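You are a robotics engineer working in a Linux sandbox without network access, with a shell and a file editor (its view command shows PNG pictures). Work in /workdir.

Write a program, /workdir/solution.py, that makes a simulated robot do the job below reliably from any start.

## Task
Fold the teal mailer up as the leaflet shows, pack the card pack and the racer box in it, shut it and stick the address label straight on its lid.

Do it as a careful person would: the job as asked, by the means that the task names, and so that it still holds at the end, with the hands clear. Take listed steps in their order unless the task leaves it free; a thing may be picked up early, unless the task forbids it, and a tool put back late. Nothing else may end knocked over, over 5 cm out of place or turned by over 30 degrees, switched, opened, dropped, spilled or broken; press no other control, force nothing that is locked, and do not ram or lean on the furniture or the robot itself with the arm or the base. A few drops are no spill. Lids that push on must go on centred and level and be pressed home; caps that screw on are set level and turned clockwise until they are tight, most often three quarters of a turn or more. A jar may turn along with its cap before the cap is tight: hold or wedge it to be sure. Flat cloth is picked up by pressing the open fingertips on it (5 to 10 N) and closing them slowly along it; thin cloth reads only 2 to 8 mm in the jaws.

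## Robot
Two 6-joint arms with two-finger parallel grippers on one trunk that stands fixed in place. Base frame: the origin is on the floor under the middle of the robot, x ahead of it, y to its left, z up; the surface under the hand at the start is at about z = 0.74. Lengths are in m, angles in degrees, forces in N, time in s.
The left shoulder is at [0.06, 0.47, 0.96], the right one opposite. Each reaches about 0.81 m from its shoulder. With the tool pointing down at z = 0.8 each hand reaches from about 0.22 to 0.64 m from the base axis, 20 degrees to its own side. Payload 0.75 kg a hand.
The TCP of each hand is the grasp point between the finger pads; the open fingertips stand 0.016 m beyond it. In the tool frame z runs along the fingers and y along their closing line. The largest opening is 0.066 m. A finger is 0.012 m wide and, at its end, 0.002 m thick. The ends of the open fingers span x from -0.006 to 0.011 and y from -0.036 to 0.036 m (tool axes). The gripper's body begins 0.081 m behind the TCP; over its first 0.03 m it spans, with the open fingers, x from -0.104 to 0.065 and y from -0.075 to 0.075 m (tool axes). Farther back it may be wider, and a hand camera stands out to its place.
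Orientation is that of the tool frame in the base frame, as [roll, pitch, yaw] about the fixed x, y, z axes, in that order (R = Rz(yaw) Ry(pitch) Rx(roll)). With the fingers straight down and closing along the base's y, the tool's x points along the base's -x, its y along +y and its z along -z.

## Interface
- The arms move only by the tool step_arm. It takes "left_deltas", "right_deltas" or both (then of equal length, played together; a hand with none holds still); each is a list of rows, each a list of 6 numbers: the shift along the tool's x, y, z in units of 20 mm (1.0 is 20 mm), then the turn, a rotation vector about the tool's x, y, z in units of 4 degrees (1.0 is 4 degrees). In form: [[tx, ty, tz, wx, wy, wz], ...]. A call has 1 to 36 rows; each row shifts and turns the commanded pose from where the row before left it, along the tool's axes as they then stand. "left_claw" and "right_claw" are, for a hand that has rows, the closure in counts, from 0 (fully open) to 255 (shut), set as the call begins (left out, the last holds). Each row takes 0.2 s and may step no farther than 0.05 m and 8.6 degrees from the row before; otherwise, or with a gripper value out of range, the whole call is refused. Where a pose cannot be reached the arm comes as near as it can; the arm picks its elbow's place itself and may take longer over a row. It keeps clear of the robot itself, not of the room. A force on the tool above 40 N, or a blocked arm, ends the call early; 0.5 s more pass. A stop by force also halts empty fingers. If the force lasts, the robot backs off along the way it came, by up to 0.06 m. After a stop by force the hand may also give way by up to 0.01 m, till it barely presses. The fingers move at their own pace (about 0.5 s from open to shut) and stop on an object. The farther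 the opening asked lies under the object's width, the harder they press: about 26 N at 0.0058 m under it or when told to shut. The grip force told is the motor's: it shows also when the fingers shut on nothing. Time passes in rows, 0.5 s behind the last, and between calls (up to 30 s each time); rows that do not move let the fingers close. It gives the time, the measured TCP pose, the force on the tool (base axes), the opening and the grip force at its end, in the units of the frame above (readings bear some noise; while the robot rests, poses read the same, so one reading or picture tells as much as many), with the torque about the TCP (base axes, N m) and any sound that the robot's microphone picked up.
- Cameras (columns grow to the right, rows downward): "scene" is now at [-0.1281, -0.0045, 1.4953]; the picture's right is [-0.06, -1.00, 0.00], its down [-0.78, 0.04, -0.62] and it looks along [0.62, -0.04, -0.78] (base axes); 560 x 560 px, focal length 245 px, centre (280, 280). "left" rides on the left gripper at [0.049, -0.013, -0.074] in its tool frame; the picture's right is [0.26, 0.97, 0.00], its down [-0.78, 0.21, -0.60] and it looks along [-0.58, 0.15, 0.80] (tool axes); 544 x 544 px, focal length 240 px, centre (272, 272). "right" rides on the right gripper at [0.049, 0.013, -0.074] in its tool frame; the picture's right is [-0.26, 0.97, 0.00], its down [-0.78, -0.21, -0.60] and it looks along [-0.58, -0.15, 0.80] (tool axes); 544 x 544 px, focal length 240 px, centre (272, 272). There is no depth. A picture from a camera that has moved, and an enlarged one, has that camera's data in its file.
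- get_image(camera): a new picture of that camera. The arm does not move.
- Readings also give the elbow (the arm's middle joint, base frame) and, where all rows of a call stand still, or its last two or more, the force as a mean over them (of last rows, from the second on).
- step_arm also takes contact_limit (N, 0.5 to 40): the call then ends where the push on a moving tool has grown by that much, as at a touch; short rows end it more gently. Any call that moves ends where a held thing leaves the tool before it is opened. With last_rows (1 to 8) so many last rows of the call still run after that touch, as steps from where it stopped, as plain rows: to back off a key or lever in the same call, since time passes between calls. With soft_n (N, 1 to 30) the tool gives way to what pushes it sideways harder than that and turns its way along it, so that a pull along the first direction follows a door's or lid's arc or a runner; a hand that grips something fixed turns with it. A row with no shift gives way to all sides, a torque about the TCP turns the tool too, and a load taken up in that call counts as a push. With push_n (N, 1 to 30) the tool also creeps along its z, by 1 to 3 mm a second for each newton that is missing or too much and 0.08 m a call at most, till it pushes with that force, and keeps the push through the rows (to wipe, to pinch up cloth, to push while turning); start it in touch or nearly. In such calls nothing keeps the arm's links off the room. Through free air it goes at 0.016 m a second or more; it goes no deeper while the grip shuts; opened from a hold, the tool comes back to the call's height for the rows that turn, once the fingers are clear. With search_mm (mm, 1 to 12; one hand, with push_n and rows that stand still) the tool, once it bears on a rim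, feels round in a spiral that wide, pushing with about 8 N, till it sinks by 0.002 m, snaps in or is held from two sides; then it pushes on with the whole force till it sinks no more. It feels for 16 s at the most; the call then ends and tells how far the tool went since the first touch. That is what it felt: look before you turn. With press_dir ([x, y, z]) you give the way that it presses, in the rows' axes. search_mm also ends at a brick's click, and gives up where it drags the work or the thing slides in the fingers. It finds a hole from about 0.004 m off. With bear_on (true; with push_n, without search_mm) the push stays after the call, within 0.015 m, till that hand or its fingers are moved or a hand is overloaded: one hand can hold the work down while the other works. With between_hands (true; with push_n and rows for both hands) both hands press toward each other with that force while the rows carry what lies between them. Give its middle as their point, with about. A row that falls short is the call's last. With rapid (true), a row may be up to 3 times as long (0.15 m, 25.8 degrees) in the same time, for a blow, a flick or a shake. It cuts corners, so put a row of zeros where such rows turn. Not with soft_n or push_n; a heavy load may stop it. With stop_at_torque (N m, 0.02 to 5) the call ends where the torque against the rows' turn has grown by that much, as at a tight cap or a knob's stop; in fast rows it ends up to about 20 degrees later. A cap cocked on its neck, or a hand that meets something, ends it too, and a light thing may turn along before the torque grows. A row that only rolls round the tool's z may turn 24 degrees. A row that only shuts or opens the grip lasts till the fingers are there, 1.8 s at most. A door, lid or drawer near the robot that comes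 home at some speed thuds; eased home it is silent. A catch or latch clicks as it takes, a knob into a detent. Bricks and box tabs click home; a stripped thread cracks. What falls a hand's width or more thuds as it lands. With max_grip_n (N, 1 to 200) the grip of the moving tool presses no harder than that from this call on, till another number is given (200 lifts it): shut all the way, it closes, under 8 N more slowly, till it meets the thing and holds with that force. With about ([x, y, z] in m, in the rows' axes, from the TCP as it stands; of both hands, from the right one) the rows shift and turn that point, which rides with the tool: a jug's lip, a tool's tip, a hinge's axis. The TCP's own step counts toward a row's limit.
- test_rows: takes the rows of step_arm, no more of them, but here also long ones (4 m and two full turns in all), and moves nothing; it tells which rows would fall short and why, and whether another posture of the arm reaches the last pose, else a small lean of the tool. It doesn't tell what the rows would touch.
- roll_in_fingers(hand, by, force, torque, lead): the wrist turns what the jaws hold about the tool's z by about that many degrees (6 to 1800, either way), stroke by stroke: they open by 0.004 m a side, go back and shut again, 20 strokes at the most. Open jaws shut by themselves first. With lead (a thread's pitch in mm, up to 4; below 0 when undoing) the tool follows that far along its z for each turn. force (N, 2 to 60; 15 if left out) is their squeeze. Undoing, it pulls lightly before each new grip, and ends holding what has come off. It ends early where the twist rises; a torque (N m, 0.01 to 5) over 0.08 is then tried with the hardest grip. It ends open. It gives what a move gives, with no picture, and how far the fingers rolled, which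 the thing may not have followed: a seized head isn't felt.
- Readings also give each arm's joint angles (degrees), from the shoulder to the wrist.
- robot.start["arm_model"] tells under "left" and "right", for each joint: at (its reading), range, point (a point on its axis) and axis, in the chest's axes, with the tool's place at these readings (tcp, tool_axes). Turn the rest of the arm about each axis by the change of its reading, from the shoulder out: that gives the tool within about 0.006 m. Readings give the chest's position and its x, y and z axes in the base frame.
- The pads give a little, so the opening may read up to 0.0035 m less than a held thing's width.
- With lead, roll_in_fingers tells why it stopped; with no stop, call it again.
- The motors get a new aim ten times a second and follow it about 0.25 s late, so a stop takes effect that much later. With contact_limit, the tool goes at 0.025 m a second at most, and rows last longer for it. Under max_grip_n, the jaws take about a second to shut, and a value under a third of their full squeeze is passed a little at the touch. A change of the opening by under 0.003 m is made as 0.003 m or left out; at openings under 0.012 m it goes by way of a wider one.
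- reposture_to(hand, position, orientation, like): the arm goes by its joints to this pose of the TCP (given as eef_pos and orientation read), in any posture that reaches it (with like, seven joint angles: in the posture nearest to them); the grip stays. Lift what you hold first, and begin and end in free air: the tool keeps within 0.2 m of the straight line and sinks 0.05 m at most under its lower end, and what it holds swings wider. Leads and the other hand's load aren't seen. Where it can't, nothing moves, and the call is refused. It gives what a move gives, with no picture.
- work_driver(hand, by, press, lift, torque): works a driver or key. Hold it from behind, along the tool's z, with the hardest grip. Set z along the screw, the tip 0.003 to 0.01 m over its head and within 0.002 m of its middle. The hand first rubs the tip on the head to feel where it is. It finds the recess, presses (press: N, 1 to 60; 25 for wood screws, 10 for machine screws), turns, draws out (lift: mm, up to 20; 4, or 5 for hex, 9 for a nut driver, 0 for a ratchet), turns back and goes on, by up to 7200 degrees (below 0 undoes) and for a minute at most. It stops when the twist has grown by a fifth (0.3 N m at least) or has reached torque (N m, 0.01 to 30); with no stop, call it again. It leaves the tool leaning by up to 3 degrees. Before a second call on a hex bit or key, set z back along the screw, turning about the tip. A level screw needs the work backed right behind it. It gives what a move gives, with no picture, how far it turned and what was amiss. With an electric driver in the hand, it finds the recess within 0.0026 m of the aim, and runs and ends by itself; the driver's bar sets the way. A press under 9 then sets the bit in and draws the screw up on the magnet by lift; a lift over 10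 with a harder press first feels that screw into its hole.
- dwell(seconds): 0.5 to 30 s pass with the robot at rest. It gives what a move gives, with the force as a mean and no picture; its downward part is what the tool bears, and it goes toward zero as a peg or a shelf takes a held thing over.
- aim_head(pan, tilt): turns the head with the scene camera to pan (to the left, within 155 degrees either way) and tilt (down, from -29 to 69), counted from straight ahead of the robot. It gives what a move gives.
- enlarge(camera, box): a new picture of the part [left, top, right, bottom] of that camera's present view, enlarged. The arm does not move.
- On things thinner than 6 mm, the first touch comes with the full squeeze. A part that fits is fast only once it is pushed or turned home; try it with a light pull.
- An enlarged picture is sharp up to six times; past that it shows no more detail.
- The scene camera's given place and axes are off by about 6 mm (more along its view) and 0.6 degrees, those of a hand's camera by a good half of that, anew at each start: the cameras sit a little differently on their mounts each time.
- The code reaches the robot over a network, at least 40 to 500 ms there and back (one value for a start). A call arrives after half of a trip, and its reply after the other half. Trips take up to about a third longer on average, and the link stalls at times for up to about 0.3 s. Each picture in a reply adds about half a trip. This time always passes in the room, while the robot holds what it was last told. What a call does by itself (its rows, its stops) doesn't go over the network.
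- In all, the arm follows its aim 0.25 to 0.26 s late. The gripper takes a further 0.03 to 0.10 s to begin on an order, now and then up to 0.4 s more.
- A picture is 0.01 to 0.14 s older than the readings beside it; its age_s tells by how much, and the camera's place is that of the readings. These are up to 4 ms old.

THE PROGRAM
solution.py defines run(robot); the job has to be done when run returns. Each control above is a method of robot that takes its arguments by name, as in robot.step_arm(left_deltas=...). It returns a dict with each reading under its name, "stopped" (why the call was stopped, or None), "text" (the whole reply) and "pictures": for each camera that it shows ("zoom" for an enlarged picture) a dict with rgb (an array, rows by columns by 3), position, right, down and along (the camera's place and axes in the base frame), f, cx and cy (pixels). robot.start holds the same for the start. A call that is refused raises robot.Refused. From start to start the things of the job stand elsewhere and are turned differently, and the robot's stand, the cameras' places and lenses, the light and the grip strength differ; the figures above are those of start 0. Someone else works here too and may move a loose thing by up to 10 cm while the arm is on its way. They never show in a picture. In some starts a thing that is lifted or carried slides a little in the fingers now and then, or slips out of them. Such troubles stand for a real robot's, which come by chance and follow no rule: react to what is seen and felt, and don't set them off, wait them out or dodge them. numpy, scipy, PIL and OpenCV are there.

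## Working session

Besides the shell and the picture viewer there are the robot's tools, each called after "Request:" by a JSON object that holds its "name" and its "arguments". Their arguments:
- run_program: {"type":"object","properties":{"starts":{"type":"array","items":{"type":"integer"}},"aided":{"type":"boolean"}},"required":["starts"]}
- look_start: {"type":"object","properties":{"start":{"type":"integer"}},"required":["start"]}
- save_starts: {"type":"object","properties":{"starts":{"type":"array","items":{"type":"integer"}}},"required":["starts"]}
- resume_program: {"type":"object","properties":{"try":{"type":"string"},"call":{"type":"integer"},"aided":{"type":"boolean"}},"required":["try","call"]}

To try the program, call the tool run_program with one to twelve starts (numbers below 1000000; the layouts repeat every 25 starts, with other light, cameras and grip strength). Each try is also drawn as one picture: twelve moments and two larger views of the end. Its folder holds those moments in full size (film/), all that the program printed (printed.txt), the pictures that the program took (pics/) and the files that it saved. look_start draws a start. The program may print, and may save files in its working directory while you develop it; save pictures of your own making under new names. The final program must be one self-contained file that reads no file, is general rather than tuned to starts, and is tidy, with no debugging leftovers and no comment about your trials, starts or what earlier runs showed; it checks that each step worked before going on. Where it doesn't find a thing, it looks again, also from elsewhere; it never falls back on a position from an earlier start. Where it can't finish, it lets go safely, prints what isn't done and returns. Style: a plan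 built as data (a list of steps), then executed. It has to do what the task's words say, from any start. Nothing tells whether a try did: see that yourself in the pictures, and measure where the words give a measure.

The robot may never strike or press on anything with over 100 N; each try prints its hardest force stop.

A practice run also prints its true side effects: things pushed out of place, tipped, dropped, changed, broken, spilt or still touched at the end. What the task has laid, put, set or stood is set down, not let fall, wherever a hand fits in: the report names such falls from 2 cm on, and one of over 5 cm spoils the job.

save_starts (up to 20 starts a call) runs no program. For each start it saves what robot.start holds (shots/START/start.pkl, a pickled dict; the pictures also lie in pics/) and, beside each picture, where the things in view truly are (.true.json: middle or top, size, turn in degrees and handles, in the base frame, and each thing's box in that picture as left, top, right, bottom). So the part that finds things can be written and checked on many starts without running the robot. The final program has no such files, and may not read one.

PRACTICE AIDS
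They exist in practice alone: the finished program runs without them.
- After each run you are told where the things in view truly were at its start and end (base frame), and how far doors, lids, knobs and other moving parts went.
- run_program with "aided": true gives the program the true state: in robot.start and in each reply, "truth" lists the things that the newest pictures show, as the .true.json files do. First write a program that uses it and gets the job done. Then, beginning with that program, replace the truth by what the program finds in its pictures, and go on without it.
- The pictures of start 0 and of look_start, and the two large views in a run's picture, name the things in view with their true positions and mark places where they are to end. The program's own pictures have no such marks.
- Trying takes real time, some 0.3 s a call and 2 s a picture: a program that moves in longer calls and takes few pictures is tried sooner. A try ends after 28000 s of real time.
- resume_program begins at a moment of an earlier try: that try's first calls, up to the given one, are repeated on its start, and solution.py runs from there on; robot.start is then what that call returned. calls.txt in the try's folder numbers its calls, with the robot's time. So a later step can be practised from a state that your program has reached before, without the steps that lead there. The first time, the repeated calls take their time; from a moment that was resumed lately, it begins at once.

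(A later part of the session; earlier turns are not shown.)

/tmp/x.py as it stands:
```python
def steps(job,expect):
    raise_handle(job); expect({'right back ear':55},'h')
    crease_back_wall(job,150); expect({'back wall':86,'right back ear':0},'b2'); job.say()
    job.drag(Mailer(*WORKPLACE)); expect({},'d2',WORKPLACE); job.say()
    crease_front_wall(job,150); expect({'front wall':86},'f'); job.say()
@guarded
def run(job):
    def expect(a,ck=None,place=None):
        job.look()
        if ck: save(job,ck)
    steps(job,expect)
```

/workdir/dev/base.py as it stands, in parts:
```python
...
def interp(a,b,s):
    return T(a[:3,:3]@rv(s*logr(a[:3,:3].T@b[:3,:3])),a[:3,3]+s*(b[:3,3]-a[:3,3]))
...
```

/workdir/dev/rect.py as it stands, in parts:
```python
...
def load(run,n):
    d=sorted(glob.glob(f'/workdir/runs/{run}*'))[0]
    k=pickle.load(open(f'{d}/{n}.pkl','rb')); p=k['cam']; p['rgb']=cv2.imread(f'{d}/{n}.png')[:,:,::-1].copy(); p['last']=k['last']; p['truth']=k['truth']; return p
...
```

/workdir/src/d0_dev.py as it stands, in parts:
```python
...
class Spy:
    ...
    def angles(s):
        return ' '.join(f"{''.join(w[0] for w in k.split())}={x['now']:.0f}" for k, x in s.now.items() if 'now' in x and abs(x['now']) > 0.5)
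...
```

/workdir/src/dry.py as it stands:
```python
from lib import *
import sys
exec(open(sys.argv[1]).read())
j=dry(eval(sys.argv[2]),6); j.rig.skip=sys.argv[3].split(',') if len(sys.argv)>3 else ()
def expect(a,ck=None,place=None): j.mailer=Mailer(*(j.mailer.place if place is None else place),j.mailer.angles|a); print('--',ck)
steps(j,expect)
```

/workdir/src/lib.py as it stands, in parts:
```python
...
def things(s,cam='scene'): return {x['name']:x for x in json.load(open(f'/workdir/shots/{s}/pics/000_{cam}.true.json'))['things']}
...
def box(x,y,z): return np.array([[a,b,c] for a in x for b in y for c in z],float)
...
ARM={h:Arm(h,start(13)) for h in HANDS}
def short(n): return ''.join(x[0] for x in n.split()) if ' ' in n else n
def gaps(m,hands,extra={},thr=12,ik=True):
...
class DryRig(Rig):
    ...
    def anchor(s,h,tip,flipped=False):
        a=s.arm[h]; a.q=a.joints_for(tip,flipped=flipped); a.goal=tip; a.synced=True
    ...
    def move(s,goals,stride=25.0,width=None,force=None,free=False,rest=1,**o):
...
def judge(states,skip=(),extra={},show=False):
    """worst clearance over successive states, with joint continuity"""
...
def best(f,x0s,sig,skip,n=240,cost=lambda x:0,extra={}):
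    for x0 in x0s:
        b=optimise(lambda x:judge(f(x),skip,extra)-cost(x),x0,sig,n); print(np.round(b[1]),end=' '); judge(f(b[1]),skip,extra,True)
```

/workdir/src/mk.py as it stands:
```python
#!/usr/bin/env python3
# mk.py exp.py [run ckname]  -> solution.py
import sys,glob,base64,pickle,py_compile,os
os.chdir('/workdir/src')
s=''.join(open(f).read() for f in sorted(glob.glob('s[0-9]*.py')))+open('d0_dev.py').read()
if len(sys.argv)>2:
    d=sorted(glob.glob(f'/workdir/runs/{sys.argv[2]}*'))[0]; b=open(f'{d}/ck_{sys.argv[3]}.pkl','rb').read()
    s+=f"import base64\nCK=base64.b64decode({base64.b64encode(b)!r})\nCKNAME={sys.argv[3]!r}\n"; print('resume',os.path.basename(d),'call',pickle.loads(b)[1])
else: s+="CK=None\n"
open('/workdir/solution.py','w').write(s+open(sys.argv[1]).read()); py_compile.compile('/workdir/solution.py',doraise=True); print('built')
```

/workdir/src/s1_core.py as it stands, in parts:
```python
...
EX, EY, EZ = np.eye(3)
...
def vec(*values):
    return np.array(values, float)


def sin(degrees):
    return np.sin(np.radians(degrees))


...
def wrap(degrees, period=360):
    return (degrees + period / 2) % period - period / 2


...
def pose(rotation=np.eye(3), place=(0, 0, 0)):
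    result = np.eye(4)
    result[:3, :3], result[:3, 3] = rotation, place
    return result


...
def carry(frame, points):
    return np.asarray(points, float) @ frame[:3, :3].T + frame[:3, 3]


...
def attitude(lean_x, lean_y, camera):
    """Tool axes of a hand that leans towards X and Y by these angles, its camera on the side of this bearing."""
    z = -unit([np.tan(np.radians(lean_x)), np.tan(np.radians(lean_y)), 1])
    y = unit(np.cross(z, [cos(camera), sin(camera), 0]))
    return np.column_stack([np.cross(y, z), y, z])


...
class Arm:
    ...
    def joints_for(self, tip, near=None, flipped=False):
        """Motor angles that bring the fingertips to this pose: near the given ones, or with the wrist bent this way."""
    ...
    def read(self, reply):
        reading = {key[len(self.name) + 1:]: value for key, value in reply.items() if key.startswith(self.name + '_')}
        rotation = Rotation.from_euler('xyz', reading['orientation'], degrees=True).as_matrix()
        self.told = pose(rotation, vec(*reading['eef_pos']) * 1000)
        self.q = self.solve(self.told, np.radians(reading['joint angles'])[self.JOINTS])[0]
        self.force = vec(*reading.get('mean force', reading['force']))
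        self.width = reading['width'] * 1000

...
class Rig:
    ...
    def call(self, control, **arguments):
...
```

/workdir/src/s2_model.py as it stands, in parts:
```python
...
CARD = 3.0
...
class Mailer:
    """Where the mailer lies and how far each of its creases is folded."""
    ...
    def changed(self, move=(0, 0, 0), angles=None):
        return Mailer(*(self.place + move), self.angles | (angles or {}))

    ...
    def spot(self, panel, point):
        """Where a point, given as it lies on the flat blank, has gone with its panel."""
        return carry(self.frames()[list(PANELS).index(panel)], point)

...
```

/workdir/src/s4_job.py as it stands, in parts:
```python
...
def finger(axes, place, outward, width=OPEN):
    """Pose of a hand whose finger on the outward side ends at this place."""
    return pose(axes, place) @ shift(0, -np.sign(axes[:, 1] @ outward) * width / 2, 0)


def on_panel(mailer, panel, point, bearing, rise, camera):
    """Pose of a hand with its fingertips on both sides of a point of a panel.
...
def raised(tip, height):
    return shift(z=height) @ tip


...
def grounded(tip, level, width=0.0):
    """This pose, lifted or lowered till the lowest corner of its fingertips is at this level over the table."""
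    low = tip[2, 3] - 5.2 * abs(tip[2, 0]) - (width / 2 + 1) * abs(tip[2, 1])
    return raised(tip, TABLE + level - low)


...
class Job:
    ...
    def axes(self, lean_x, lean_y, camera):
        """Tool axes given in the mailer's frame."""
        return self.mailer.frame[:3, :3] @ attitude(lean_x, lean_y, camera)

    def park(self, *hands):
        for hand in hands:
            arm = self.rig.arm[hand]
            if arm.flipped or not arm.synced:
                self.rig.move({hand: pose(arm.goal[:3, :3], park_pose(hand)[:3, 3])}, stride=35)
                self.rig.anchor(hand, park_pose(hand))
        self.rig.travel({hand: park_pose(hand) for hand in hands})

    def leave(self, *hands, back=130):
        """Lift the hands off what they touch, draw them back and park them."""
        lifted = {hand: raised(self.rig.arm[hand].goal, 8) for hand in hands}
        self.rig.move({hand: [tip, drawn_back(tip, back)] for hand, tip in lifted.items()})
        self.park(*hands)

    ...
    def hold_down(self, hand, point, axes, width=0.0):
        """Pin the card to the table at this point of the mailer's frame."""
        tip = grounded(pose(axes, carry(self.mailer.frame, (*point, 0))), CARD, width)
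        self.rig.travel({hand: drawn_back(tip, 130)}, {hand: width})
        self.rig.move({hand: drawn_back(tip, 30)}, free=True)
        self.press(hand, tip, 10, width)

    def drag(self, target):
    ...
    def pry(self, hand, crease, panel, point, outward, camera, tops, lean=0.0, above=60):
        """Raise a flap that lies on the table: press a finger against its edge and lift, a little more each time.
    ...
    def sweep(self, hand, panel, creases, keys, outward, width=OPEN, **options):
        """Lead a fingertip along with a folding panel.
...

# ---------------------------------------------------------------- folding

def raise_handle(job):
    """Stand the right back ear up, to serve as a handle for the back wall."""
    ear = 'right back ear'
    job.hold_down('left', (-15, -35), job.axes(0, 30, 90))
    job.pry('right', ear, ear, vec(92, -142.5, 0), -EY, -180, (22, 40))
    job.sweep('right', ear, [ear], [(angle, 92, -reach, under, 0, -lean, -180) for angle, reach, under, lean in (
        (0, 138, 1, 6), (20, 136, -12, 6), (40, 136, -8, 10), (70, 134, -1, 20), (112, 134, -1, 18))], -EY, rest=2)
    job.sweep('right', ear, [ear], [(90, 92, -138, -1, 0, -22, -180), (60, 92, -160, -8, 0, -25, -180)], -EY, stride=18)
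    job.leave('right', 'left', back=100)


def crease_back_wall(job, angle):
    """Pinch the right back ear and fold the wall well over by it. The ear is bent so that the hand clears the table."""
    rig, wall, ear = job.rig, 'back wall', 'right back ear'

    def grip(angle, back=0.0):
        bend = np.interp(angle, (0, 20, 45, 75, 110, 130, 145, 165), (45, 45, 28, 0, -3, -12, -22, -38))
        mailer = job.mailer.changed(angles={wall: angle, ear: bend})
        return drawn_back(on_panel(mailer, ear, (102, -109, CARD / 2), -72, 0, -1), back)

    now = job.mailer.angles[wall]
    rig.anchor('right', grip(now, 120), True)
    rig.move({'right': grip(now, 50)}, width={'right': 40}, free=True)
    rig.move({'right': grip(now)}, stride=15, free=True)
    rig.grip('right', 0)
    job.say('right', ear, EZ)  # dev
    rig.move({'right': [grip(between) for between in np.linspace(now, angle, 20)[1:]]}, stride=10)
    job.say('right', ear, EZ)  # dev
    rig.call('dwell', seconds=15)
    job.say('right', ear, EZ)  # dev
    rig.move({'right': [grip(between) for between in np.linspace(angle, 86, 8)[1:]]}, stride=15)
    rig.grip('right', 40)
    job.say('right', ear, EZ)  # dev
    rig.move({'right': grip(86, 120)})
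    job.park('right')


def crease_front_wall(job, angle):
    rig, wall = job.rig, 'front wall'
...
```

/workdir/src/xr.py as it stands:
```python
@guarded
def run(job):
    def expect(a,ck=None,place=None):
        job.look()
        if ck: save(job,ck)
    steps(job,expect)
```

View /workdir/v/a.png

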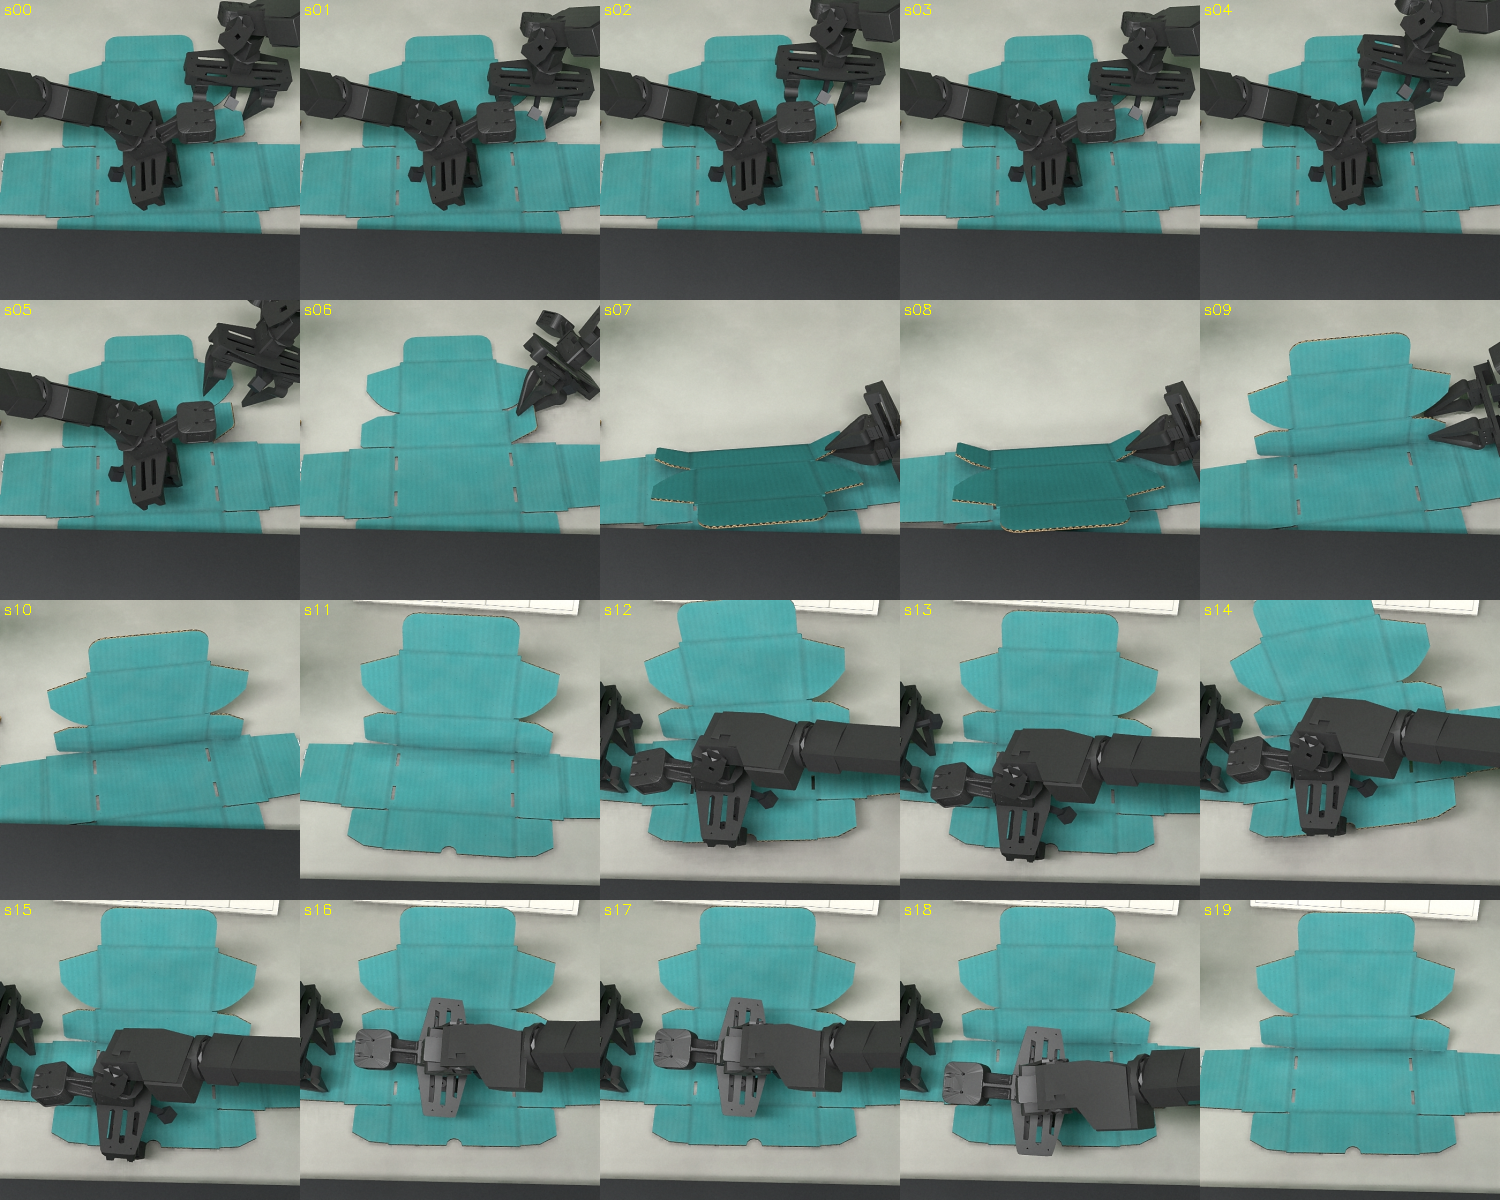

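View /workdir/runs/003_start5/leaf.png

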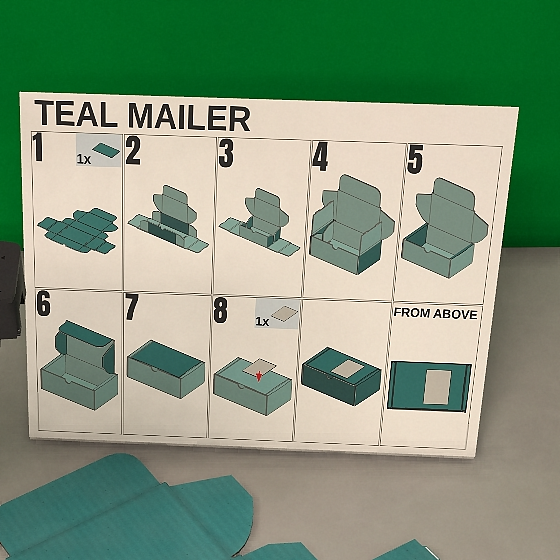

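```bash
cd /workdir; cat runs/044_start13/printed.txt | cut -c1-400 | head -40; python3 -c "
import json
d=json.load(open('shots/13/pics/000_scene.true.json'))
for t in d['things']: print({k:v for k,v in t.items() if k not in ('box',)})
" | cut -c1-330
```

```text
{'name': 'teal mailer', 'centre': [0.348, 0.0, 0.741], 'size': [0.186, 0.113, 0.003], 'yaw': -90.0, 'tilt': 0, 'foot_top_z': [0.74, 0.743]}
{'name': 'card pack', 'centre': [0.345, 0.323, 0.758], 'size': [0.056, 0.09, 0.018], 'yaw': -6.0, 'tilt': 0, 'foot_top_z': [0.749, 0.767]}
{'name': 'teal mailer inside', 'top': [0.352, 0.0, 0.743], 'size': [0.142, 0.086], 'yaw': -90.0}
{'name': 'racer box', 'centre': [0.365, 0.452, 0.76], 'size': [0.095, 0.04, 0.022], 'yaw': -13.0, 'tilt': 0, 'foot_top_z': [0.749, 0.771]}
{'name': 'address label', 'centre': [0.278, -0.348, 0.815], 'size': [0.059, 0.083, 0.0], 'yaw': -99.0, 'tilt': 0, 'foot_top_z': [0.814, 0.816]}
{'name': 'teal mailer right outer wall', 'centre': [0.347, -0.126, 0.741], 'moves': 'turns', 'axis': [-1.0, 0.0, 0.0], 'pivot': [0.348, -0.093, 0.741], 'now': -0.0, 'shut_open': [90.0, 0.0]}
{'name': 'teal mailer left inner wall', 'centre': [0.348, 0.197, 0.741], 'handles': [[0.348, 0.221, 0.741]], 'moves': 'turns', 'axis': [1.0, 0.0, 0.0], 'pivot': [0.348, 0.165, 0.741], 'now': 0.0, 'shut_open': [90.0, 0.0]}
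{'name': 'teal mailer right wall top', 'centre': [0.347, -0.162, 0.741], 'moves': 'turns', 'axis': [-1.0, 0.0, 0.0], 'pivot': [0.347, -0.158, 0.741], 'now': 0.0, 'shut_open': [90.0, 0.0]}
{'name': 'teal mailer right front ear', 'centre': [0.26, -0.115, 0.741], 'handles': [[0.264, -0.134, 0.741]], 'moves': 'turns', 'axis': [-1.0, 0.0, 0.0], 'pivot': [0.258, -0.09, 0.741], 'now': -0.0, 'shut_open': [90.0, 0.0]}
{'name': 'teal mailer left wall top', 'centre': [0.348, 0.162, 0.741], 'moves': 'turns', 'axis': [1.0, 0.0, 0.0], 'pivot': [0.348, 0.158, 0.741], 'now': 0.0, 'shut_open': [90.0, 0.0]}
{'name': 'teal mailer right back ear', 'centre': [0.435, -0.115, 0.741], 'handles': [[0.431, -0.135, 0.741]], 'moves': 'turns', 'axis': [-1.0, 0.0, 0.0], 'pivot': [0.437, -0.09, 0.741], 'now': 0.0, 'shut_open': [90.0, 0.0]}
{'name': 'teal mailer right inner wall', 'centre': [0.347, -0.197, 0.741], 'handles': [[0.347, -0.221, 0.741]], 'moves': 'turns', 'axis': [-1.0, 0.0, 0.0], 'pivot': [0.347, -0.165, 0.741], 'now': 0.0, 'shut_open': [90.0, 0.0]}
{'name': 'teal mailer left outer wall', 'centre': [0.348, 0.126, 0.741], 'moves': 'turns', 'axis': [1.0, 0.0, 0.0], 'pivot': [0.348, 0.093, 0.741], 'now': -0.0, 'shut_open': [90.0, 0.0]}
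{'name': 'teal mailer front wall', 'centre': [0.259, 0.0, 0.741], 'moves': 'turns', 'axis': [0.0, 1.0, 0.0], 'pivot': [0.291, 0.0, 0.741], 'now': 0.0, 'shut_open': [90.0, 0.0]}
{'name': 'teal mailer back wall', 'centre': [0.437, 0.0, 0.741], 'moves': 'turns', 'axis': [0.0, -1.0, 0.0], 'pivot': [0.404, 0.0, 0.741], 'now': -0.0, 'shut_open': [90.0, 0.0]}
{'name': 'teal mailer left back ear', 'centre': [0.436, 0.115, 0.741], 'handles': [[0.432, 0.134, 0.741]], 'moves': 'turns', 'axis': [1.0, 0.0, 0.0], 'pivot': [0.438, 0.09, 0.741], 'now': 0.0, 'shut_open': [90.0, 0.0]}
```

```bash
cd /workdir/src; cat > /tmp/l.py <<'E'
import sys; sys.path.insert(0,'/workdir/src')
from lib import *
for s in range(25):
    T={}
    for c in ('left','right','scene'): T.update(things(s,c))
    o=[f'{s:2d}']
    for n in ('teal mailer','order board','card pack','racer box','address label'):
        t=T.get(n); o.append('%s(%4.0f %4.0f %4.0f)'%(n[:2],t['centre'][0]*1000,t['centre'][1]*1000,wrap(t['yaw']+90,360 if n=='teal mailer' else 180)) if t else ' '*18)
    o+=[f"{n}{np.round(np.array(t.get('centre',t.get('top')))*1000)}" for n,t in T.items() if not n.startswith('teal') and n not in('order board','card pack','racer box','address label')]
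    print(*o)
E
python3 /tmp/l.py; ls ../runs/044_start13/film ../runs/044_start13/pics | head -30; sed -n 80,104p ../runs/044_start13/calls.txt | cut -c1-150
```

```text
 0 te( 286   -6   27) or( 356  362  -76) ca( 373  294  -73) ra( 342  420  -80) ad( 338 -431   10)
 1 te( 372 -130   35) or( 318  323    2) ca( 248  320    5) ra( 378  326   -2) ad( 320 -432  -18)
 2 te( 329    9   -3) or( 357  331  -28) ca( 295  363  -25) ra( 410  303  -32) ad( 252 -374    4)
 3 te( 277   24  -32)                    ca( 559  352    9) ra( 429  338    2) ad( 267 -351  -10) label feeder[ 308. -358.  777.]
 4 te( 267  -44    7)                    ca( 287  415   81) ra( 259  288   74) ad( 254 -364    6)
 5 te( 348  -25   33)                    ca( 404  353  -67) ra( 360  475  -74) ad( 227 -384  -23) label feeder[ 265. -400.  777.] red t-shirt[ 653. -541.  772.]
 6 te( 353 -168   51) or( 322  338  -71) ca( 346  272  -68) ra( 303  395  -75) ad( 307 -506   -2)
 7 te( 350  110  -19) or( 317  460   11) ca( 249  447   14) ra( 376  472    7) ad( 321 -366   32)
 8 te( 303   25   16) or( 326  348   63) ca( 294  286   66) ra( 354  401   59) ad( 227 -453   -2)
 9 te( 361  -38  -20)                    ca( 446  418   85) ra( 428  289   78) ad( 364 -408  -28)
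10 te( 321 -115  -16)                    ca( 427  266  -35) ra( 325  346  -42) ad( 358 -452    8)
11 te( 361   74   24)                    ca( 525  459   83) ra( 503  331   76) ad( 327 -333  -30)
12 te( 328 -115    8) or( 370  289   69) ca( 395  355   72) ra( 349  233   65) ad( 230 -413  -23) label feeder[ 269. -429.  777.] red t-shirt[ 653. -641.  772.]
13 te( 348    0    0)                    ca( 345  323   84) ra( 365  452   77) ad( 278 -348   -9)
14 te( 282  -24   37) or( 441  295  -13) ca( 373  311  -10) ra( 499  281  -17) ad( 251 -418    2)
15 te( 389 -105  -24)                    ca( 360  288  -66) ra( 313  409  -73) ad( 246 -421    7)
16 te( 322 -116  -46) or( 309  354   66) ca( 280  290   69) ra( 333  409   62) ad( 277 -432   27)
17 te( 250   83   -1) or( 287  465   78) ca( 273  397   81) ra( 300  524   74) ad( 268 -334   -1)
18 te( 293  -13   31)                    ca( 299  400  -42) ra( 390  308  -49) ad( 298 -421    3)
19 te( 380  -87  -60) or( 328  308   89) ca( 326  238  -88) ra( 329  368   85) ad( 321 -386  -15)
20 te( 280   95  -15)                    ca( 282  557  -83) ra( 292  427  -90) ad( 258 -311  -34)
21 te( 283  -42   18) or( 339  283   14) ca( 407  300   17) ra( 281  268   10) ad( 360 -429  -38)
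22 te( 344  -56  -49)                    ca( 339  321  -12) ra( 465  287  -19) ad( 373 -387   22) label feeder[ 411. -372.  777.]
23 te( 366   63   17)                    ca( 359  401    9) ra( 489  415    2) ad( 325 -341  -30)
24 te( 330  -87   16)                    ca( 304  297   61) ra( 373  407   54) ad( 284 -423   30)
../runs/044_start13/film:
00_122s.png
01_140s.png
02_147s.png
03_165s.png
04_180s.png
05_190s.png
06_220s.png
07_222s.png
08_245s.png
09_273s.png
10_302s.png
11_315s.png

../runs/044_start13/pics:
089_scene.json
089_scene.png
090_zoom.json
090_zoom.png
092_zoom.json
092_zoom.png
095_zoom.json
095_zoom.png
098_zoom.json
098_zoom.png
100_zoom.json
100_zoom.png
102_zoom.json
102_zoom.png
106_scene.json
80 165.2 s step_arm
81 170.3 s step_arm
82 170.5 s get_image
83 174.6 s reposture_to
84 176.1 s step_arm
85 177.8 s step_arm
86 179.9 s step_arm
87 180.2 s enlarge
88 188.2 s step_arm
89 189.6 s step_arm
90 189.9 s enlarge
91 205.8 s dwell
92 205.9 s enlarge
93 209.8 s step_arm
94 211.6 s step_arm
95 211.8 s enlarge
96 213.8 s step_arm
97 216.0 s step_arm
98 220.2 s reposture_to
99 221.3 s step_arm
100 221.7 s get_image
101 222.0 s enlarge
102 225.4 s step_arm
103 227.0 s step_arm
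104 228.1 s step_arm
```

View /workdir/runs/044_start13/film.png

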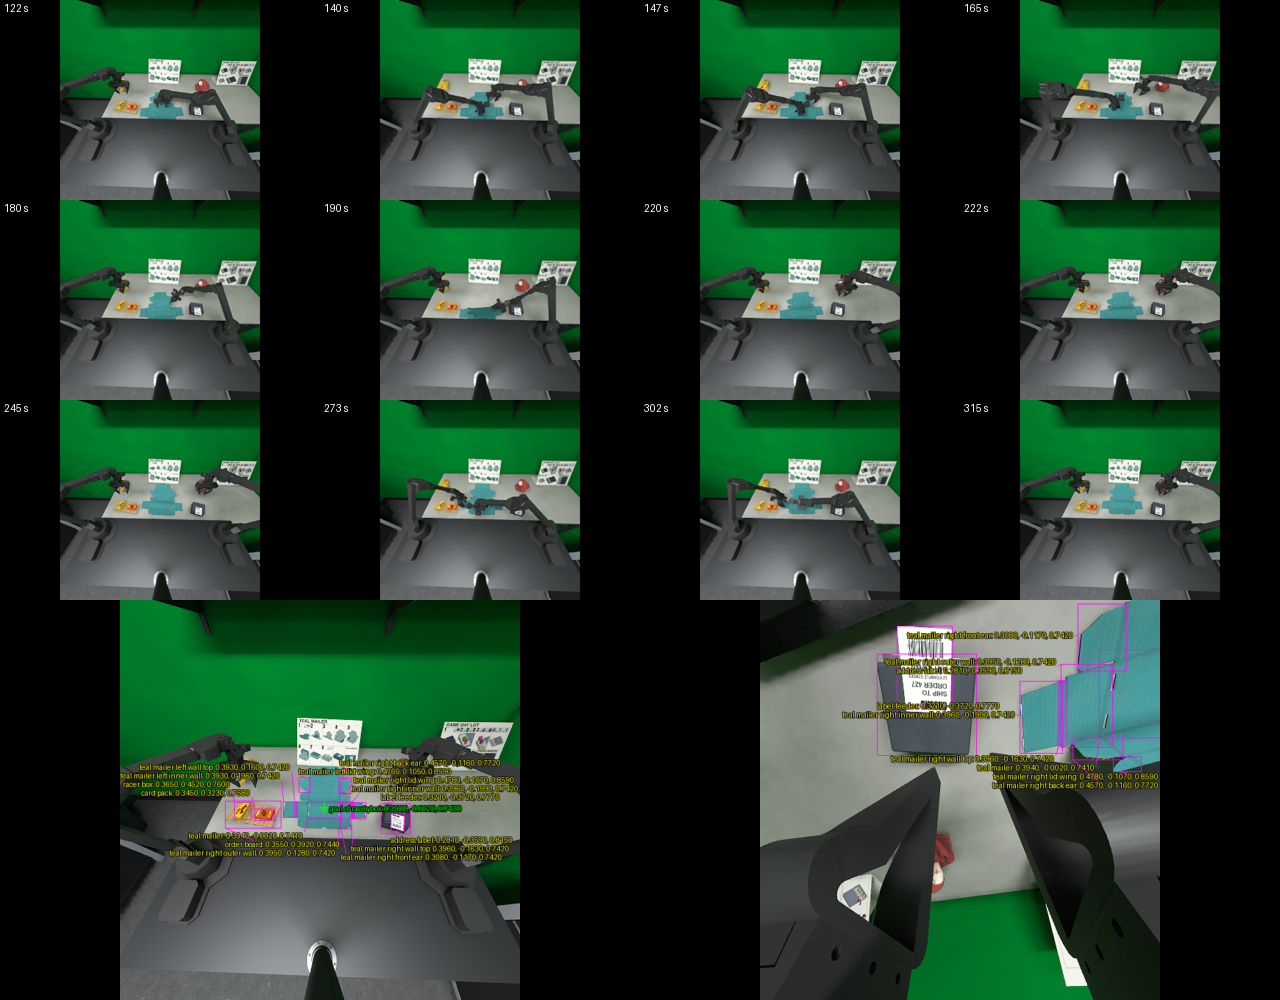

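```bash
cd /workdir/runs/044_start13; python3 -c "
import cv2,glob,numpy as np
fs=sorted(glob.glob('film/*.png')); ims=[]
for f in fs[3:11]:
    im=cv2.imread(f); s=im.shape[0]/560; c=im[int(230*s):int(350*s),int(310*s):int(450*s)]; c=cv2.resize(c,(350,300),interpolation=cv2.INTER_CUBIC); cv2.putText(c,f[5:-4],(3,14),0,0.5,(0,255,255),1); ims.append(c)
cv2.imwrite('/workdir/v/a.png',np.vstack([np.hstack(ims[:4]),np.hstack(ims[4:])]))"
```

```text
(no output)
```

View /workdir/v/a.png

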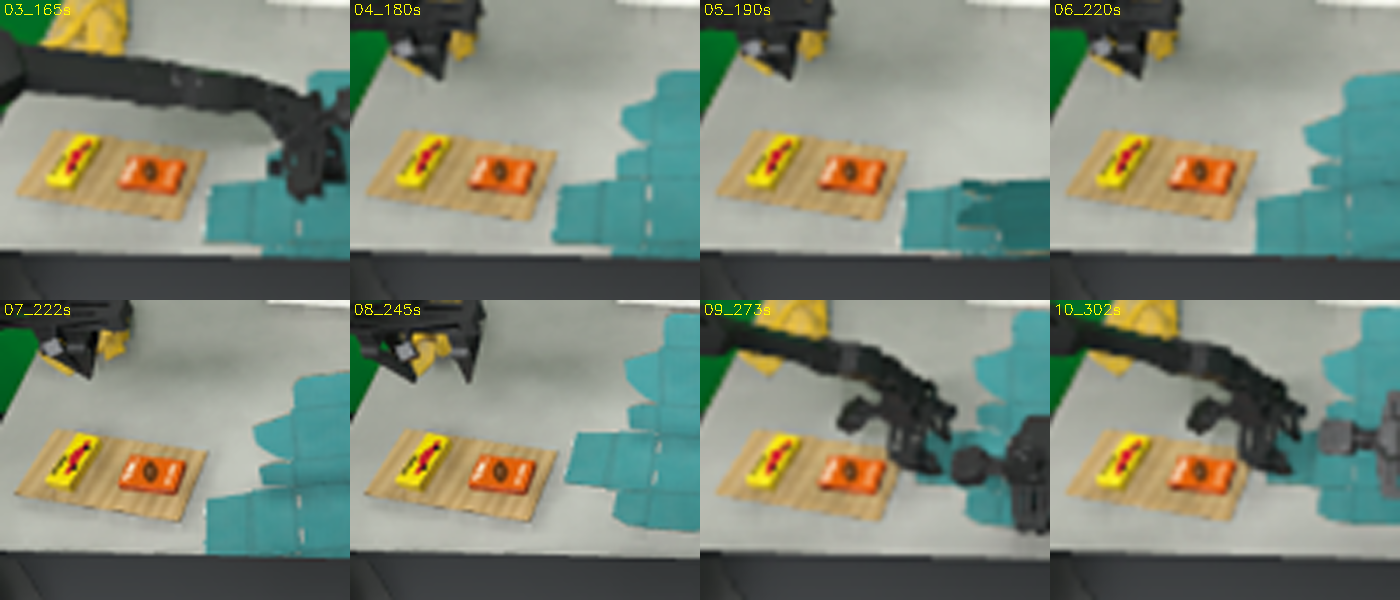

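```bash
cd /workdir/runs/044_start13; python3 -c "
import cv2,glob,numpy as np
fs=sorted(glob.glob('film/*.png')); ims=[]
for f in fs[3:11]:
    im=cv2.imread(f); s=im.shape[0]/560; o=(im.shape[1]-im.shape[0])//2; c=im[int(230*s):int(350*s),o+int(310*s):o+int(450*s)]; c=cv2.resize(c,(280,240),interpolation=cv2.INTER_CUBIC); cv2.putText(c,f[5:-4],(3,14),0,0.5,(0,255,255),1); ims.append(c)
print(im.shape)
cv2.imwrite('/workdir/v/a.png',np.vstack([np.hstack(ims[:4]),np.hstack(ims[4:])]))"
```

```text
(400, 640, 3)
```

View /workdir/v/a.png

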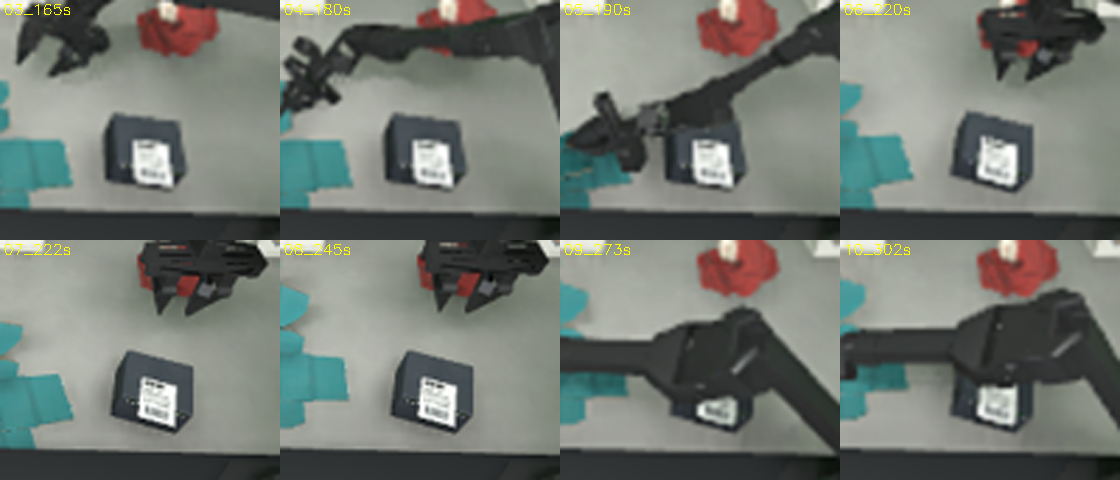

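```bash
cd /workdir/src; cat > o1.py <<'E'
from lib import *
a=ARM['left']
for wall,sx,x0s in (('back',1,(295,)),('front',-1,(380,410))):
  W=wall+' wall'; ear=f'left {wall} ear'
  for x0 in x0s:
   for y0 in (0,-100):
    for fl in (False,True):
      o=[]; q=None
      ex={'items':box((200,560),(y0+270,600),(740,771))}
      for ang,bend in ((0,45),(20,45),(45,28),(75,0),(110,-3),(130,-12),(145,-22),(165,-38)):
        m=Mailer(x0,y0,0,{W:ang,ear:bend}|({'back wall':88} if sx<0 else {}))
        G=on_panel(m,ear,(102*sx,109,1.5),90-18*sx,0,sx)
        try: q=a.joints_for(G,q,fl)
        except Setback: o.append('X'); continue
        g=gaps(m,{'left':(G,3)},ex,25,False); g={k[2:]:v for k,v in g.items() if not (k[2]=='f' and k.split('-')[-1] in (short(ear),short(W)))}
        k=min(g,key=g.get) if g else None
        o.append(f"{ang}:{np.degrees(q).round().astype(int)[[0,3,4,5]]}{k or ''}{g.get(k,'')}")
      print(wall,x0,y0,fl,*o)
print(np.degrees(a.limits).round().tolist())
E
python3 o1.py
```

```text
back 295 0 False 0:[ 29  60  58 -20]rail-table22 20:[ 33  71  39 -41]f+-lw24 45:[  31  110   45 -104]f+-lw23 75:[  26  104   66 -143]cube-liw14 X X X X
back 295 0 True 0:[  29 -120  -58  160]rail-table22 20:[  33 -109  -39  139]f+-lw24 45:[ 31 -70 -45  76]f+-lw23 75:[ 26 -76 -66  37]cube-liw14 110:[ 31 -60 -65 -10]cube-liw5 130:[ 33 -59 -62 -31]rail-liw9 145:[ 35 -59 -54 -45]rail-liw9 165:[ 44 -49 -36 -67]d405-platform2
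back 295 -100 False 0:[38 59 57 -6]rail-table22 20:[ 43  64  36 -22]f+-lw24 45:[ 43 113  36 -95]f+-lw23 75:[  39  112   59 -136]cube-liw14 X X X X
back 295 -100 True X 20:[  43 -116  -36  158]f+-lw24 45:[ 43 -67 -36  85]f+-lw23 75:[ 39 -68 -59  44]cube-liw14 110:[ 44 -50 -56  -3]cube-liw5 130:[ 46 -50 -53 -24]rail-liw9 145:[ 48 -52 -44 -37]rail-liw9 165:[ 55 -47 -25 -58]d405-platform2
front 380 0 False 0:[ 56 169  35  76]d405-platform0 20:[ 47 115  27 133]d405-platform15 45:[ 36 106  50 155]rail-items25 75:[ 34 126  68 171]cube-table8 X X X X
front 380 0 True 0:[  56  -11  -35 -104]d405-platform0 20:[ 47 -65 -27 -47]d405-platform15 45:[ 36 -74 -50 -25]rail-items25 75:[ 34 -54 -68  -9]cube-table8 110:[ 28 -71 -66  38]cube-liw15 130:[ 28 -73 -62  62]rail-liw9 145:[ 29 -78 -54  85]rail-liw9 165:[  31 -100  -47  129]f+-low18
front 380 -100 False X 20:[ 57 104  19 154]d405-platform15 45:[ 48 109  42 166]rail-items25 X X X X X
front 380 -100 True 0:[  65    0  -22 -107]d405-platform0 20:[ 57 -76 -19 -26]d405-platform15 45:[ 48 -71 -42 -14]rail-items25 75:[ 48 -43 -58  -2]cube-table8 110:[ 41 -63 -58  45]cube-liw15 130:[ 41 -66 -54  70]rail-liw9 145:[ 41 -73 -47  94]rail-liw9 165:[  42 -102  -42  144]f+-low18
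front 410 0 False 0:[ 51 161  33  80]d405-platform0 20:[ 43 105  28 140]d405-platform24 45:[ 33 100  50 160]rail-items25 X X X X X
front 410 0 True 0:[  51  -19  -33 -100]d405-platform0 20:[ 43 -75 -28 -40]d405-platform24 45:[ 33 -80 -50 -20]rail-items25 75:[ 31 -58 -66  -5]cube-table8 110:[ 26 -75 -65  42]cube-liw15 130:[ 26 -77 -61  67]rail-liw9 145:[ 27 -83 -55  90]rail-liw9 165:[  29 -105  -49  134]f+-low18
front 410 -100 False 0:[ 61 171  20  78]d405-platform0 20:[ 53  94  21 162]d405-platform24 45:[ 45 103  43 171]rail-items25 X X X X X
front 410 -100 True 0:[  61   -9  -20 -102]d405-platform0 20:[ 54 -86 -21 -18]d405-platform24 45:[ 45 -77 -43  -9]rail-items25 75:[ 44 -48 -57   2]cube-table8 110:[ 39 -68 -57  50]cube-liw15 130:[ 38 -71 -54  75]rail-liw9 145:[ 39 -79 -47 100]rail-liw9 165:[  39 -107  -45  149]f+-low18
[[-175.0, 175.0], [-104.0, 70.0], [2.0, 178.0], [-175.0, 175.0], [-105.0, 126.0], [-175.0, 175.0]]
```

```bash
cd /workdir/src; cat > o2.py <<'E'
from lib import *
def states(x,y0):
    hx,hy,hc,hY,py,pl=x; out=[]
    for a,reach,under,lean in ((0,123,0,6),(40,114,-8,10),(70,112,-1,20),(112,110,-1,25)):
        m=Mailer(390,y0,0,{'back wall':90,'front wall':a})
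        H=grounded(pose(attitude(hx,hy,hc),carry(m.frame,(-40,hY,0))),3)
        P=finger(attitude(-lean,pl*(a>0),-90),m.spot('front wall',(-reach,py,under)),-EX,66 if a<50 else 66)
        out.append((m,{'right':(H,0),'left':(P,66)}))
    return out
for x in ([0,-30,90,-55,45,0],[0,-30,-90,-55,45,0],[-15,-35,180,-55,45,0],[0,-35,90,-60,60,5]):
    for y0 in (0,-100): print(x,y0,end=' '); judge(states(x,y0),('fw','floor','lfe','row','low'),{},True)
E
python3 o2.py
```

```text
[0, -30, 90, -55, 45, 0] 0 [(18, 'l.IK5'), (15, 'l.IK5'), (5, 'r.f--rfe'), (0, 'r.f+-rfe')]
[0, -30, 90, -55, 45, 0] -100 [(12, 'l.IK1'), (14, 'l.IK5'), (5, 'r.f--rfe'), (0, 'r.f+-rfe')]
[0, -30, -90, -55, 45, 0] 0 [(18, 'l.wrist-r.d405'), (-7, 'l.cube-r.d405'), (-15, 'l.cube-r.d405'), (-15, 'l.cube-r.d405')]
[0, -30, -90, -55, 45, 0] -100 [(12, 'l.IK1'), (-7, 'l.cube-r.d405'), (-15, 'l.cube-r.d405'), (-15, 'l.cube-r.d405')]
[-15, -35, 180, -55, 45, 0] 0 [(7, 'r.d405-rw'), (7, 'r.d405-rw'), (0, 'r.f--rfe'), (0, 'r.f--rfe')]
[-15, -35, 180, -55, 45, 0] -100 [(7, 'r.d405-rw'), (7, 'r.d405-rw'), (0, 'r.f--rfe'), (0, 'r.f--rfe')]
[0, -35, 90, -60, 60, 5] 0 [(18, 'r.f--rfe'), (15, 'r.f--rfe'), (3, 'r.f--rfe'), (0, 'r.f+-rfe')]
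[0, -35, 90, -60, 60, 5] -100 [(15, 'l.IK1'), (15, 'r.f--rfe'), (3, 'r.f--rfe'), (0, 'r.f+-rfe')]
```

```bash
cd /workdir/src; python3 - <<'E'
s=open('s4_job.py').read()
i=s.index('# ---------------------------------------------------------------- folding')
s=s[:i]+'''# ---------------------------------------------------------------- folding

def raise_handle(job):
    """Stand the left back ear up, to serve as a handle for the back wall."""
    ear = 'left back ear'
    job.hold_down('right', (-15, 35), job.axes(0, -30, -90))
    job.pry('left', ear, ear, vec(92, 142.5, 0), EY, 180, (22, 40))
    job.sweep('left', ear, [ear], [(angle, 92, reach, under, 0, lean, 180) for angle, reach, under, lean in (
        (0, 138, 1, 6), (20, 136, -12, 6), (40, 136, -8, 10), (70, 134, -1, 20), (112, 134, -1, 18))], EY, rest=2)
    job.sweep('left', ear, [ear], [(90, 92, 138, -1, 0, 22, 180), (60, 92, 160, -8, 0, 25, 180)], EY, stride=18)
    job.leave('left', 'right', back=100)


def crease_wall(job, end, angle, seconds):
    """Pinch the left ear of a wall and fold the wall well over by it. The ear is bent so that the hand clears the table."""
    rig, wall, ear, way = job.rig, f'{end} wall', f'left {end} ear', END[end]

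    def grip(angle, back=0.0):
        bend = np.interp(angle, (0, 20, 45, 75, 110, 130, 145, 165), (45, 45, 28, 0, -3, -12, -22, -38))
        mailer = job.mailer.changed(angles={wall: angle, ear: bend})
        point = (way * (102 + back * (0.3 + 0.5 * sin(angle))), 109 + back, CARD / 2)
        return on_panel(mailer, ear, point, 90 - 18 * way, 0, way)

    now, after = job.mailer.angles[wall], np.clip(angle - 62, 60, 90)
    rig.anchor('left', grip(now, 120), True)
    rig.move({'left': grip(now, 50)}, width={'left': 40}, free=True)
    rig.move({'left': grip(now)}, stride=15, free=True)
    rig.grip('left', 0)
    rig.move({'left': [grip(between) for between in np.linspace(now, angle, 20)[1:]]}, stride=10)
    rig.call('dwell', seconds=seconds)
    job.say('left', ear, EZ)  # dev
    rig.move({'left': [grip(between) for between in np.linspace(angle, after, 8)[1:]]}, stride=15)
    rig.grip('left', 40)
    rig.move({'left': [grip(after, 50), raised(grip(after, 100), 60)]})
    job.park('left')


def raise_front_wall(job, angle):
    wall = 'front wall'
    job.hold_down('right', (20, -60), job.axes(-8, -35, 90))
    job.pry('left', wall, wall, vec(-121.4, 45, 0), -EX, -90, (22, 40))
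    job.rig.grip('left', 30)
    keys = [(0, 118, 1, 6, 0), (20, 114, -12, 6, 0), (40, 114, -8, 10, 5), (70, 112, -1, 20, 10), (110, 110, -1, 28, 15), (angle, 108, -1, 28, 15)]
    job.sweep('left', wall, [wall], [(a, -reach, 45, under, -lean, side, -90) for a, reach, under, lean, side in keys], -EX, 30)
    job.rig.call('dwell', seconds=10)
    job.say('left', wall, -EX)  # dev
    job.sweep('left', wall, [wall], [(a, -110, 45, -1, -28, 15, -90) for a in (angle, 110, 60)], -EX, 30)
    job.leave('left', 'right')


END = {'back': 1, 'front': -1}
WORKPLACE = vec(390, 0, 0)
'''
open('s4_job.py','w').write(s)
E
cat > x6.py <<'E'
def steps(job,expect):
    raise_handle(job); expect({'left back ear':55},'h')
    crease_wall(job,'back',130,3); expect({'back wall':66,'left back ear':0},'b1'); job.say()
    job.drag(Mailer(*WORKPLACE)); expect({},'d2',WORKPLACE); job.say()
    crease_wall(job,'back',160,15); expect({'back wall':88,'left back ear':0},'b2'); job.say()
    raise_front_wall(job,150); expect({'front wall':86},'f'); job.say()
E
python3 dry.py x6.py "Mailer(297,0,0)" lbe,fw,floor,bw,lfe; cat x6.py xr.py > /tmp/x.py; python3 mk.py /tmp/x.py 027 drag
```

```text
14 l.cube-r.d405=23 l.f--r.rail=14
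15 l.cube-r.d405=23
-- h
20 l.cube-liw=5
21 l.cube-liw=5
-- b1
28 r.d405-lid=0 r.d405-tf=0 r.f+-lid=0 r.f--lid=0
29 r.f+-lid=0 r.f--lid=0 r.d405-lid=0 r.d405-tf=0
30 r.f+-lid=0 r.f--lid=0 r.d405-lid=0 r.d405-tf=0
31 r.f+-lid=0 r.f--lid=0
-- d2
34 l.cube-liw=5
35 l.cube-liw=5
-- b2
40 r.rail-rw=0
41 r.rail-rw=0
42 r.rail-rw=0
43 r.rail-rw=0
44 r.rail-rw=0
45 r.rail-rw=0
46 r.rail-rw=0
47 r.rail-rw=0
48 r.rail-rw=0
49 r.rail-rw=0
50 r.rail-rw=0
51 r.rail-rw=0
resume 027_start13 call 57
builtTraceback (most recent call last):
  File "/workdir/src/dry.py", line 6, in <module>
    steps(j,expect)
    ~~~~~^^^^^^^^^^
  File "<string>", line 6, in steps
  File "/workdir/src/s4_job.py", line 182, in raise_front_wall
    job.sweep('left', wall, [wall], [(a, -reach, 45, under, -lean, side, -90) for a, reach, under, lean, side in keys], -EX, 30)
    ~~~~~~~~~^^^^^^^^^^^^^^^^^^^^^^^^^^^^^^^^^^^^^^^^^^^^^^^^^^^^^^^^^^^^^^^^^^^^^^^^^^^^^^^^^^^^^^^^^^^^^^^^^^^^^^^^^^^^^^^^^^^
  File "/workdir/src/s4_job.py", line 135, in sweep
    self.rig.move({hand: way}, **{'stride': 12} | options)
    ~~~~~~~~~~~~~^^^^^^^^^^^^^^^^^^^^^^^^^^^^^^^^^^^^^^^^^
  File "/workdir/src/lib.py", line 81, in move
    a=s.arm[h]; q=a.joints_for(ways[h][i],a.q); j=np.degrees(np.abs(q-a.q).max()); a.q=q; a.goal=ways[h][i]
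                  ~~~~~~~~~~~~^^^^^^^^^^^^^^^^
  File "/workdir/src/s1_core.py", line 190, in joints_for
    raise Setback(f'the {self.name} hand cannot reach {tip[:3, 3].round()}')
lib.Setback: the left hand cannot reach [351.  45. 802.]
```

```bash
cd /workdir/src; cat > o2.py <<'E'
from lib import *
def states(x):
    hx,hy,hc,hY,py,pl,c1,c2=x; out=[]
    for y0 in (0,-100):
      for a,reach,under,lean,c,sh in ((0,123,0,6,-90,0),(70,112,-1,20,c1,1),(110,110,-1,25,c2,1),(150,108,-1,20,c2,1)):
        m=Mailer(390,y0,0,{'back wall':90,'front wall':a})
        H=grounded(pose(attitude(hx,hy,hc),carry(m.frame,(20,np.clip(hY,-80,0),0))),3)
        P=finger(attitude(-lean,pl*sh,c),m.spot('front wall',(-reach,np.clip(py,20,75),under)),-EX,66 if a<50 else 30)
        out.append((m,{'right':(H,0),'left':(P,66 if a<50 else 30)}))
    return out
best(states,[[-15,-30,90,-50,50,10,-100,-125],[-25,-35,150,-50,50,10,-100,-125]],[6,6,15,15,10,5,8,10],('fw','floor','lfe','row','low'),200,lambda x:0.02*abs(x[6]+90)+0.02*abs(x[7]+90))
E
python3 o2.py
```

```text
[-11. -33. 102. -51.  66.   7. -90. -90.] [(0, 'r.rail-lid'), (0, 'r.rail-lid'), (0, 'r.rail-lid'), (0, 'r.f--rfe'), (0, 'r.rail-lid'), (0, 'r.rail-lid'), (0, 'r.rail-lid'), (0, 'r.f--rfe')]
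[ -17.  -42.  160.  -86.   57.    9. -104.  -97.] [(18, 'r.rail-rw'), (18, 'r.rail-rw'), (9, 'l.IK5'), (0, 'r.f+-rfe'), (15, 'l.IK1'), (18, 'r.rail-rw'), (10, 'r.f--rfe'), (0, 'r.f+-rfe')]
```

```bash
cd /workdir/src; cat > o2.py <<'E'
from lib import *
def states(x):
    hx,hy,hc,hX,hY,py,pl,c1=x; out=[]
    for y0 in (0,-100):
      for a,reach,under,lean,c,sh in ((0,123,0,6,-90,0),(70,112,-1,18,c1,1),(122,110,-1,15,c1,1)):
        m=Mailer(390,y0,0,{'back wall':90,'front wall':a})
        H=grounded(pose(attitude(hx,hy,hc),carry(m.frame,(hX,np.clip(hY,-80,0),0))),3)
        P=finger(attitude(-lean,pl*sh,c),m.spot('front wall',(-reach,np.clip(py,20,75),under)),-EX,66 if a<50 else 30)
        out.append((m,{'right':(H,0),'left':(P,66 if a<50 else 30)}))
    return out
best(states,[[-10,-35,100,10,-60,60,10,-105],[-15,-42,160,10,-70,55,10,-105]],[5,5,15,5,10,8,5,8],('fw','floor','lfe','row','low'),260,lambda x:0.02*abs(x[7]+90)+0.1*x[3])
E
python3 o2.py
```

```text
[ -9. -41.  89. -73. -49.  84.   8. -92.] [(13, 'r.d405-table'), (0, 'r.f+-rfe'), (13, 'r.d405-table'), (13, 'r.d405-table'), (0, 'r.f+-rfe'), (13, 'r.d405-table')]
[  -4.  -46.  142.  -72.  -41.   67.   10. -100.] [(12, 'r.f--rfe'), (0, 'r.f+-rfe'), (14, 'r.f+-rfe'), (12, 'r.f--rfe'), (0, 'r.f+-rfe'), (14, 'r.f+-rfe')]
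```

```bash
cd /workdir/src; sed -i '$d' o2.py; cat >> o2.py <<'E'
for x in ([-14,-35,100,10,-50,60,10,-100],[-17,-42,160,10,-60,57,9,-104],[-17,-40,135,10,-45,65,9,-110],[-20,-35,120,10,-30,70,12,-110],[-17,-45,160,15,-50,65,9,-110]):
    print(x,end=' '); judge(states(x),('fw','floor','lfe','row','low'),{},True)
E
python3 o2.py
```

```text
[-14, -35, 100, 10, -50, 60, 10, -100] [(0, 'r.rail-lid'), (0, 'r.rail-lid'), (0, 'r.f--rfe'), (0, 'r.rail-lid'), (0, 'r.rail-lid'), (0, 'r.f--rfe')]
[-17, -42, 160, 10, -60, 57, 9, -104] [(11, 'r.d405-rw'), (11, 'r.cube-rfe'), (0, 'r.f+-rfe'), (11, 'r.d405-rw'), (11, 'r.cube-rfe'), (0, 'r.f+-rfe')]
[-17, -40, 135, 10, -45, 65, 9, -110] [(8, 'r.rail-lid'), (0, 'r.rail-rfe'), (0, 'r.f--rfe'), (8, 'r.rail-lid'), (0, 'r.rail-rfe'), (0, 'r.f--rfe')]
[-20, -35, 120, 10, -30, 70, 12, -110] [(5, 'r.rail-lid'), (0, 'r.rail-rfe'), (0, 'r.f--rfe'), (5, 'r.rail-lid'), (0, 'r.rail-rfe'), (0, 'r.f--rfe')]
[-17, -45, 160, 15, -50, 65, 9, -110] [(7, 'r.d405-rw'), (7, 'r.d405-rw'), (0, 'r.f--rfe'), (7, 'r.d405-rw'), (7, 'r.d405-rw'), (0, 'r.f--rfe')]
```

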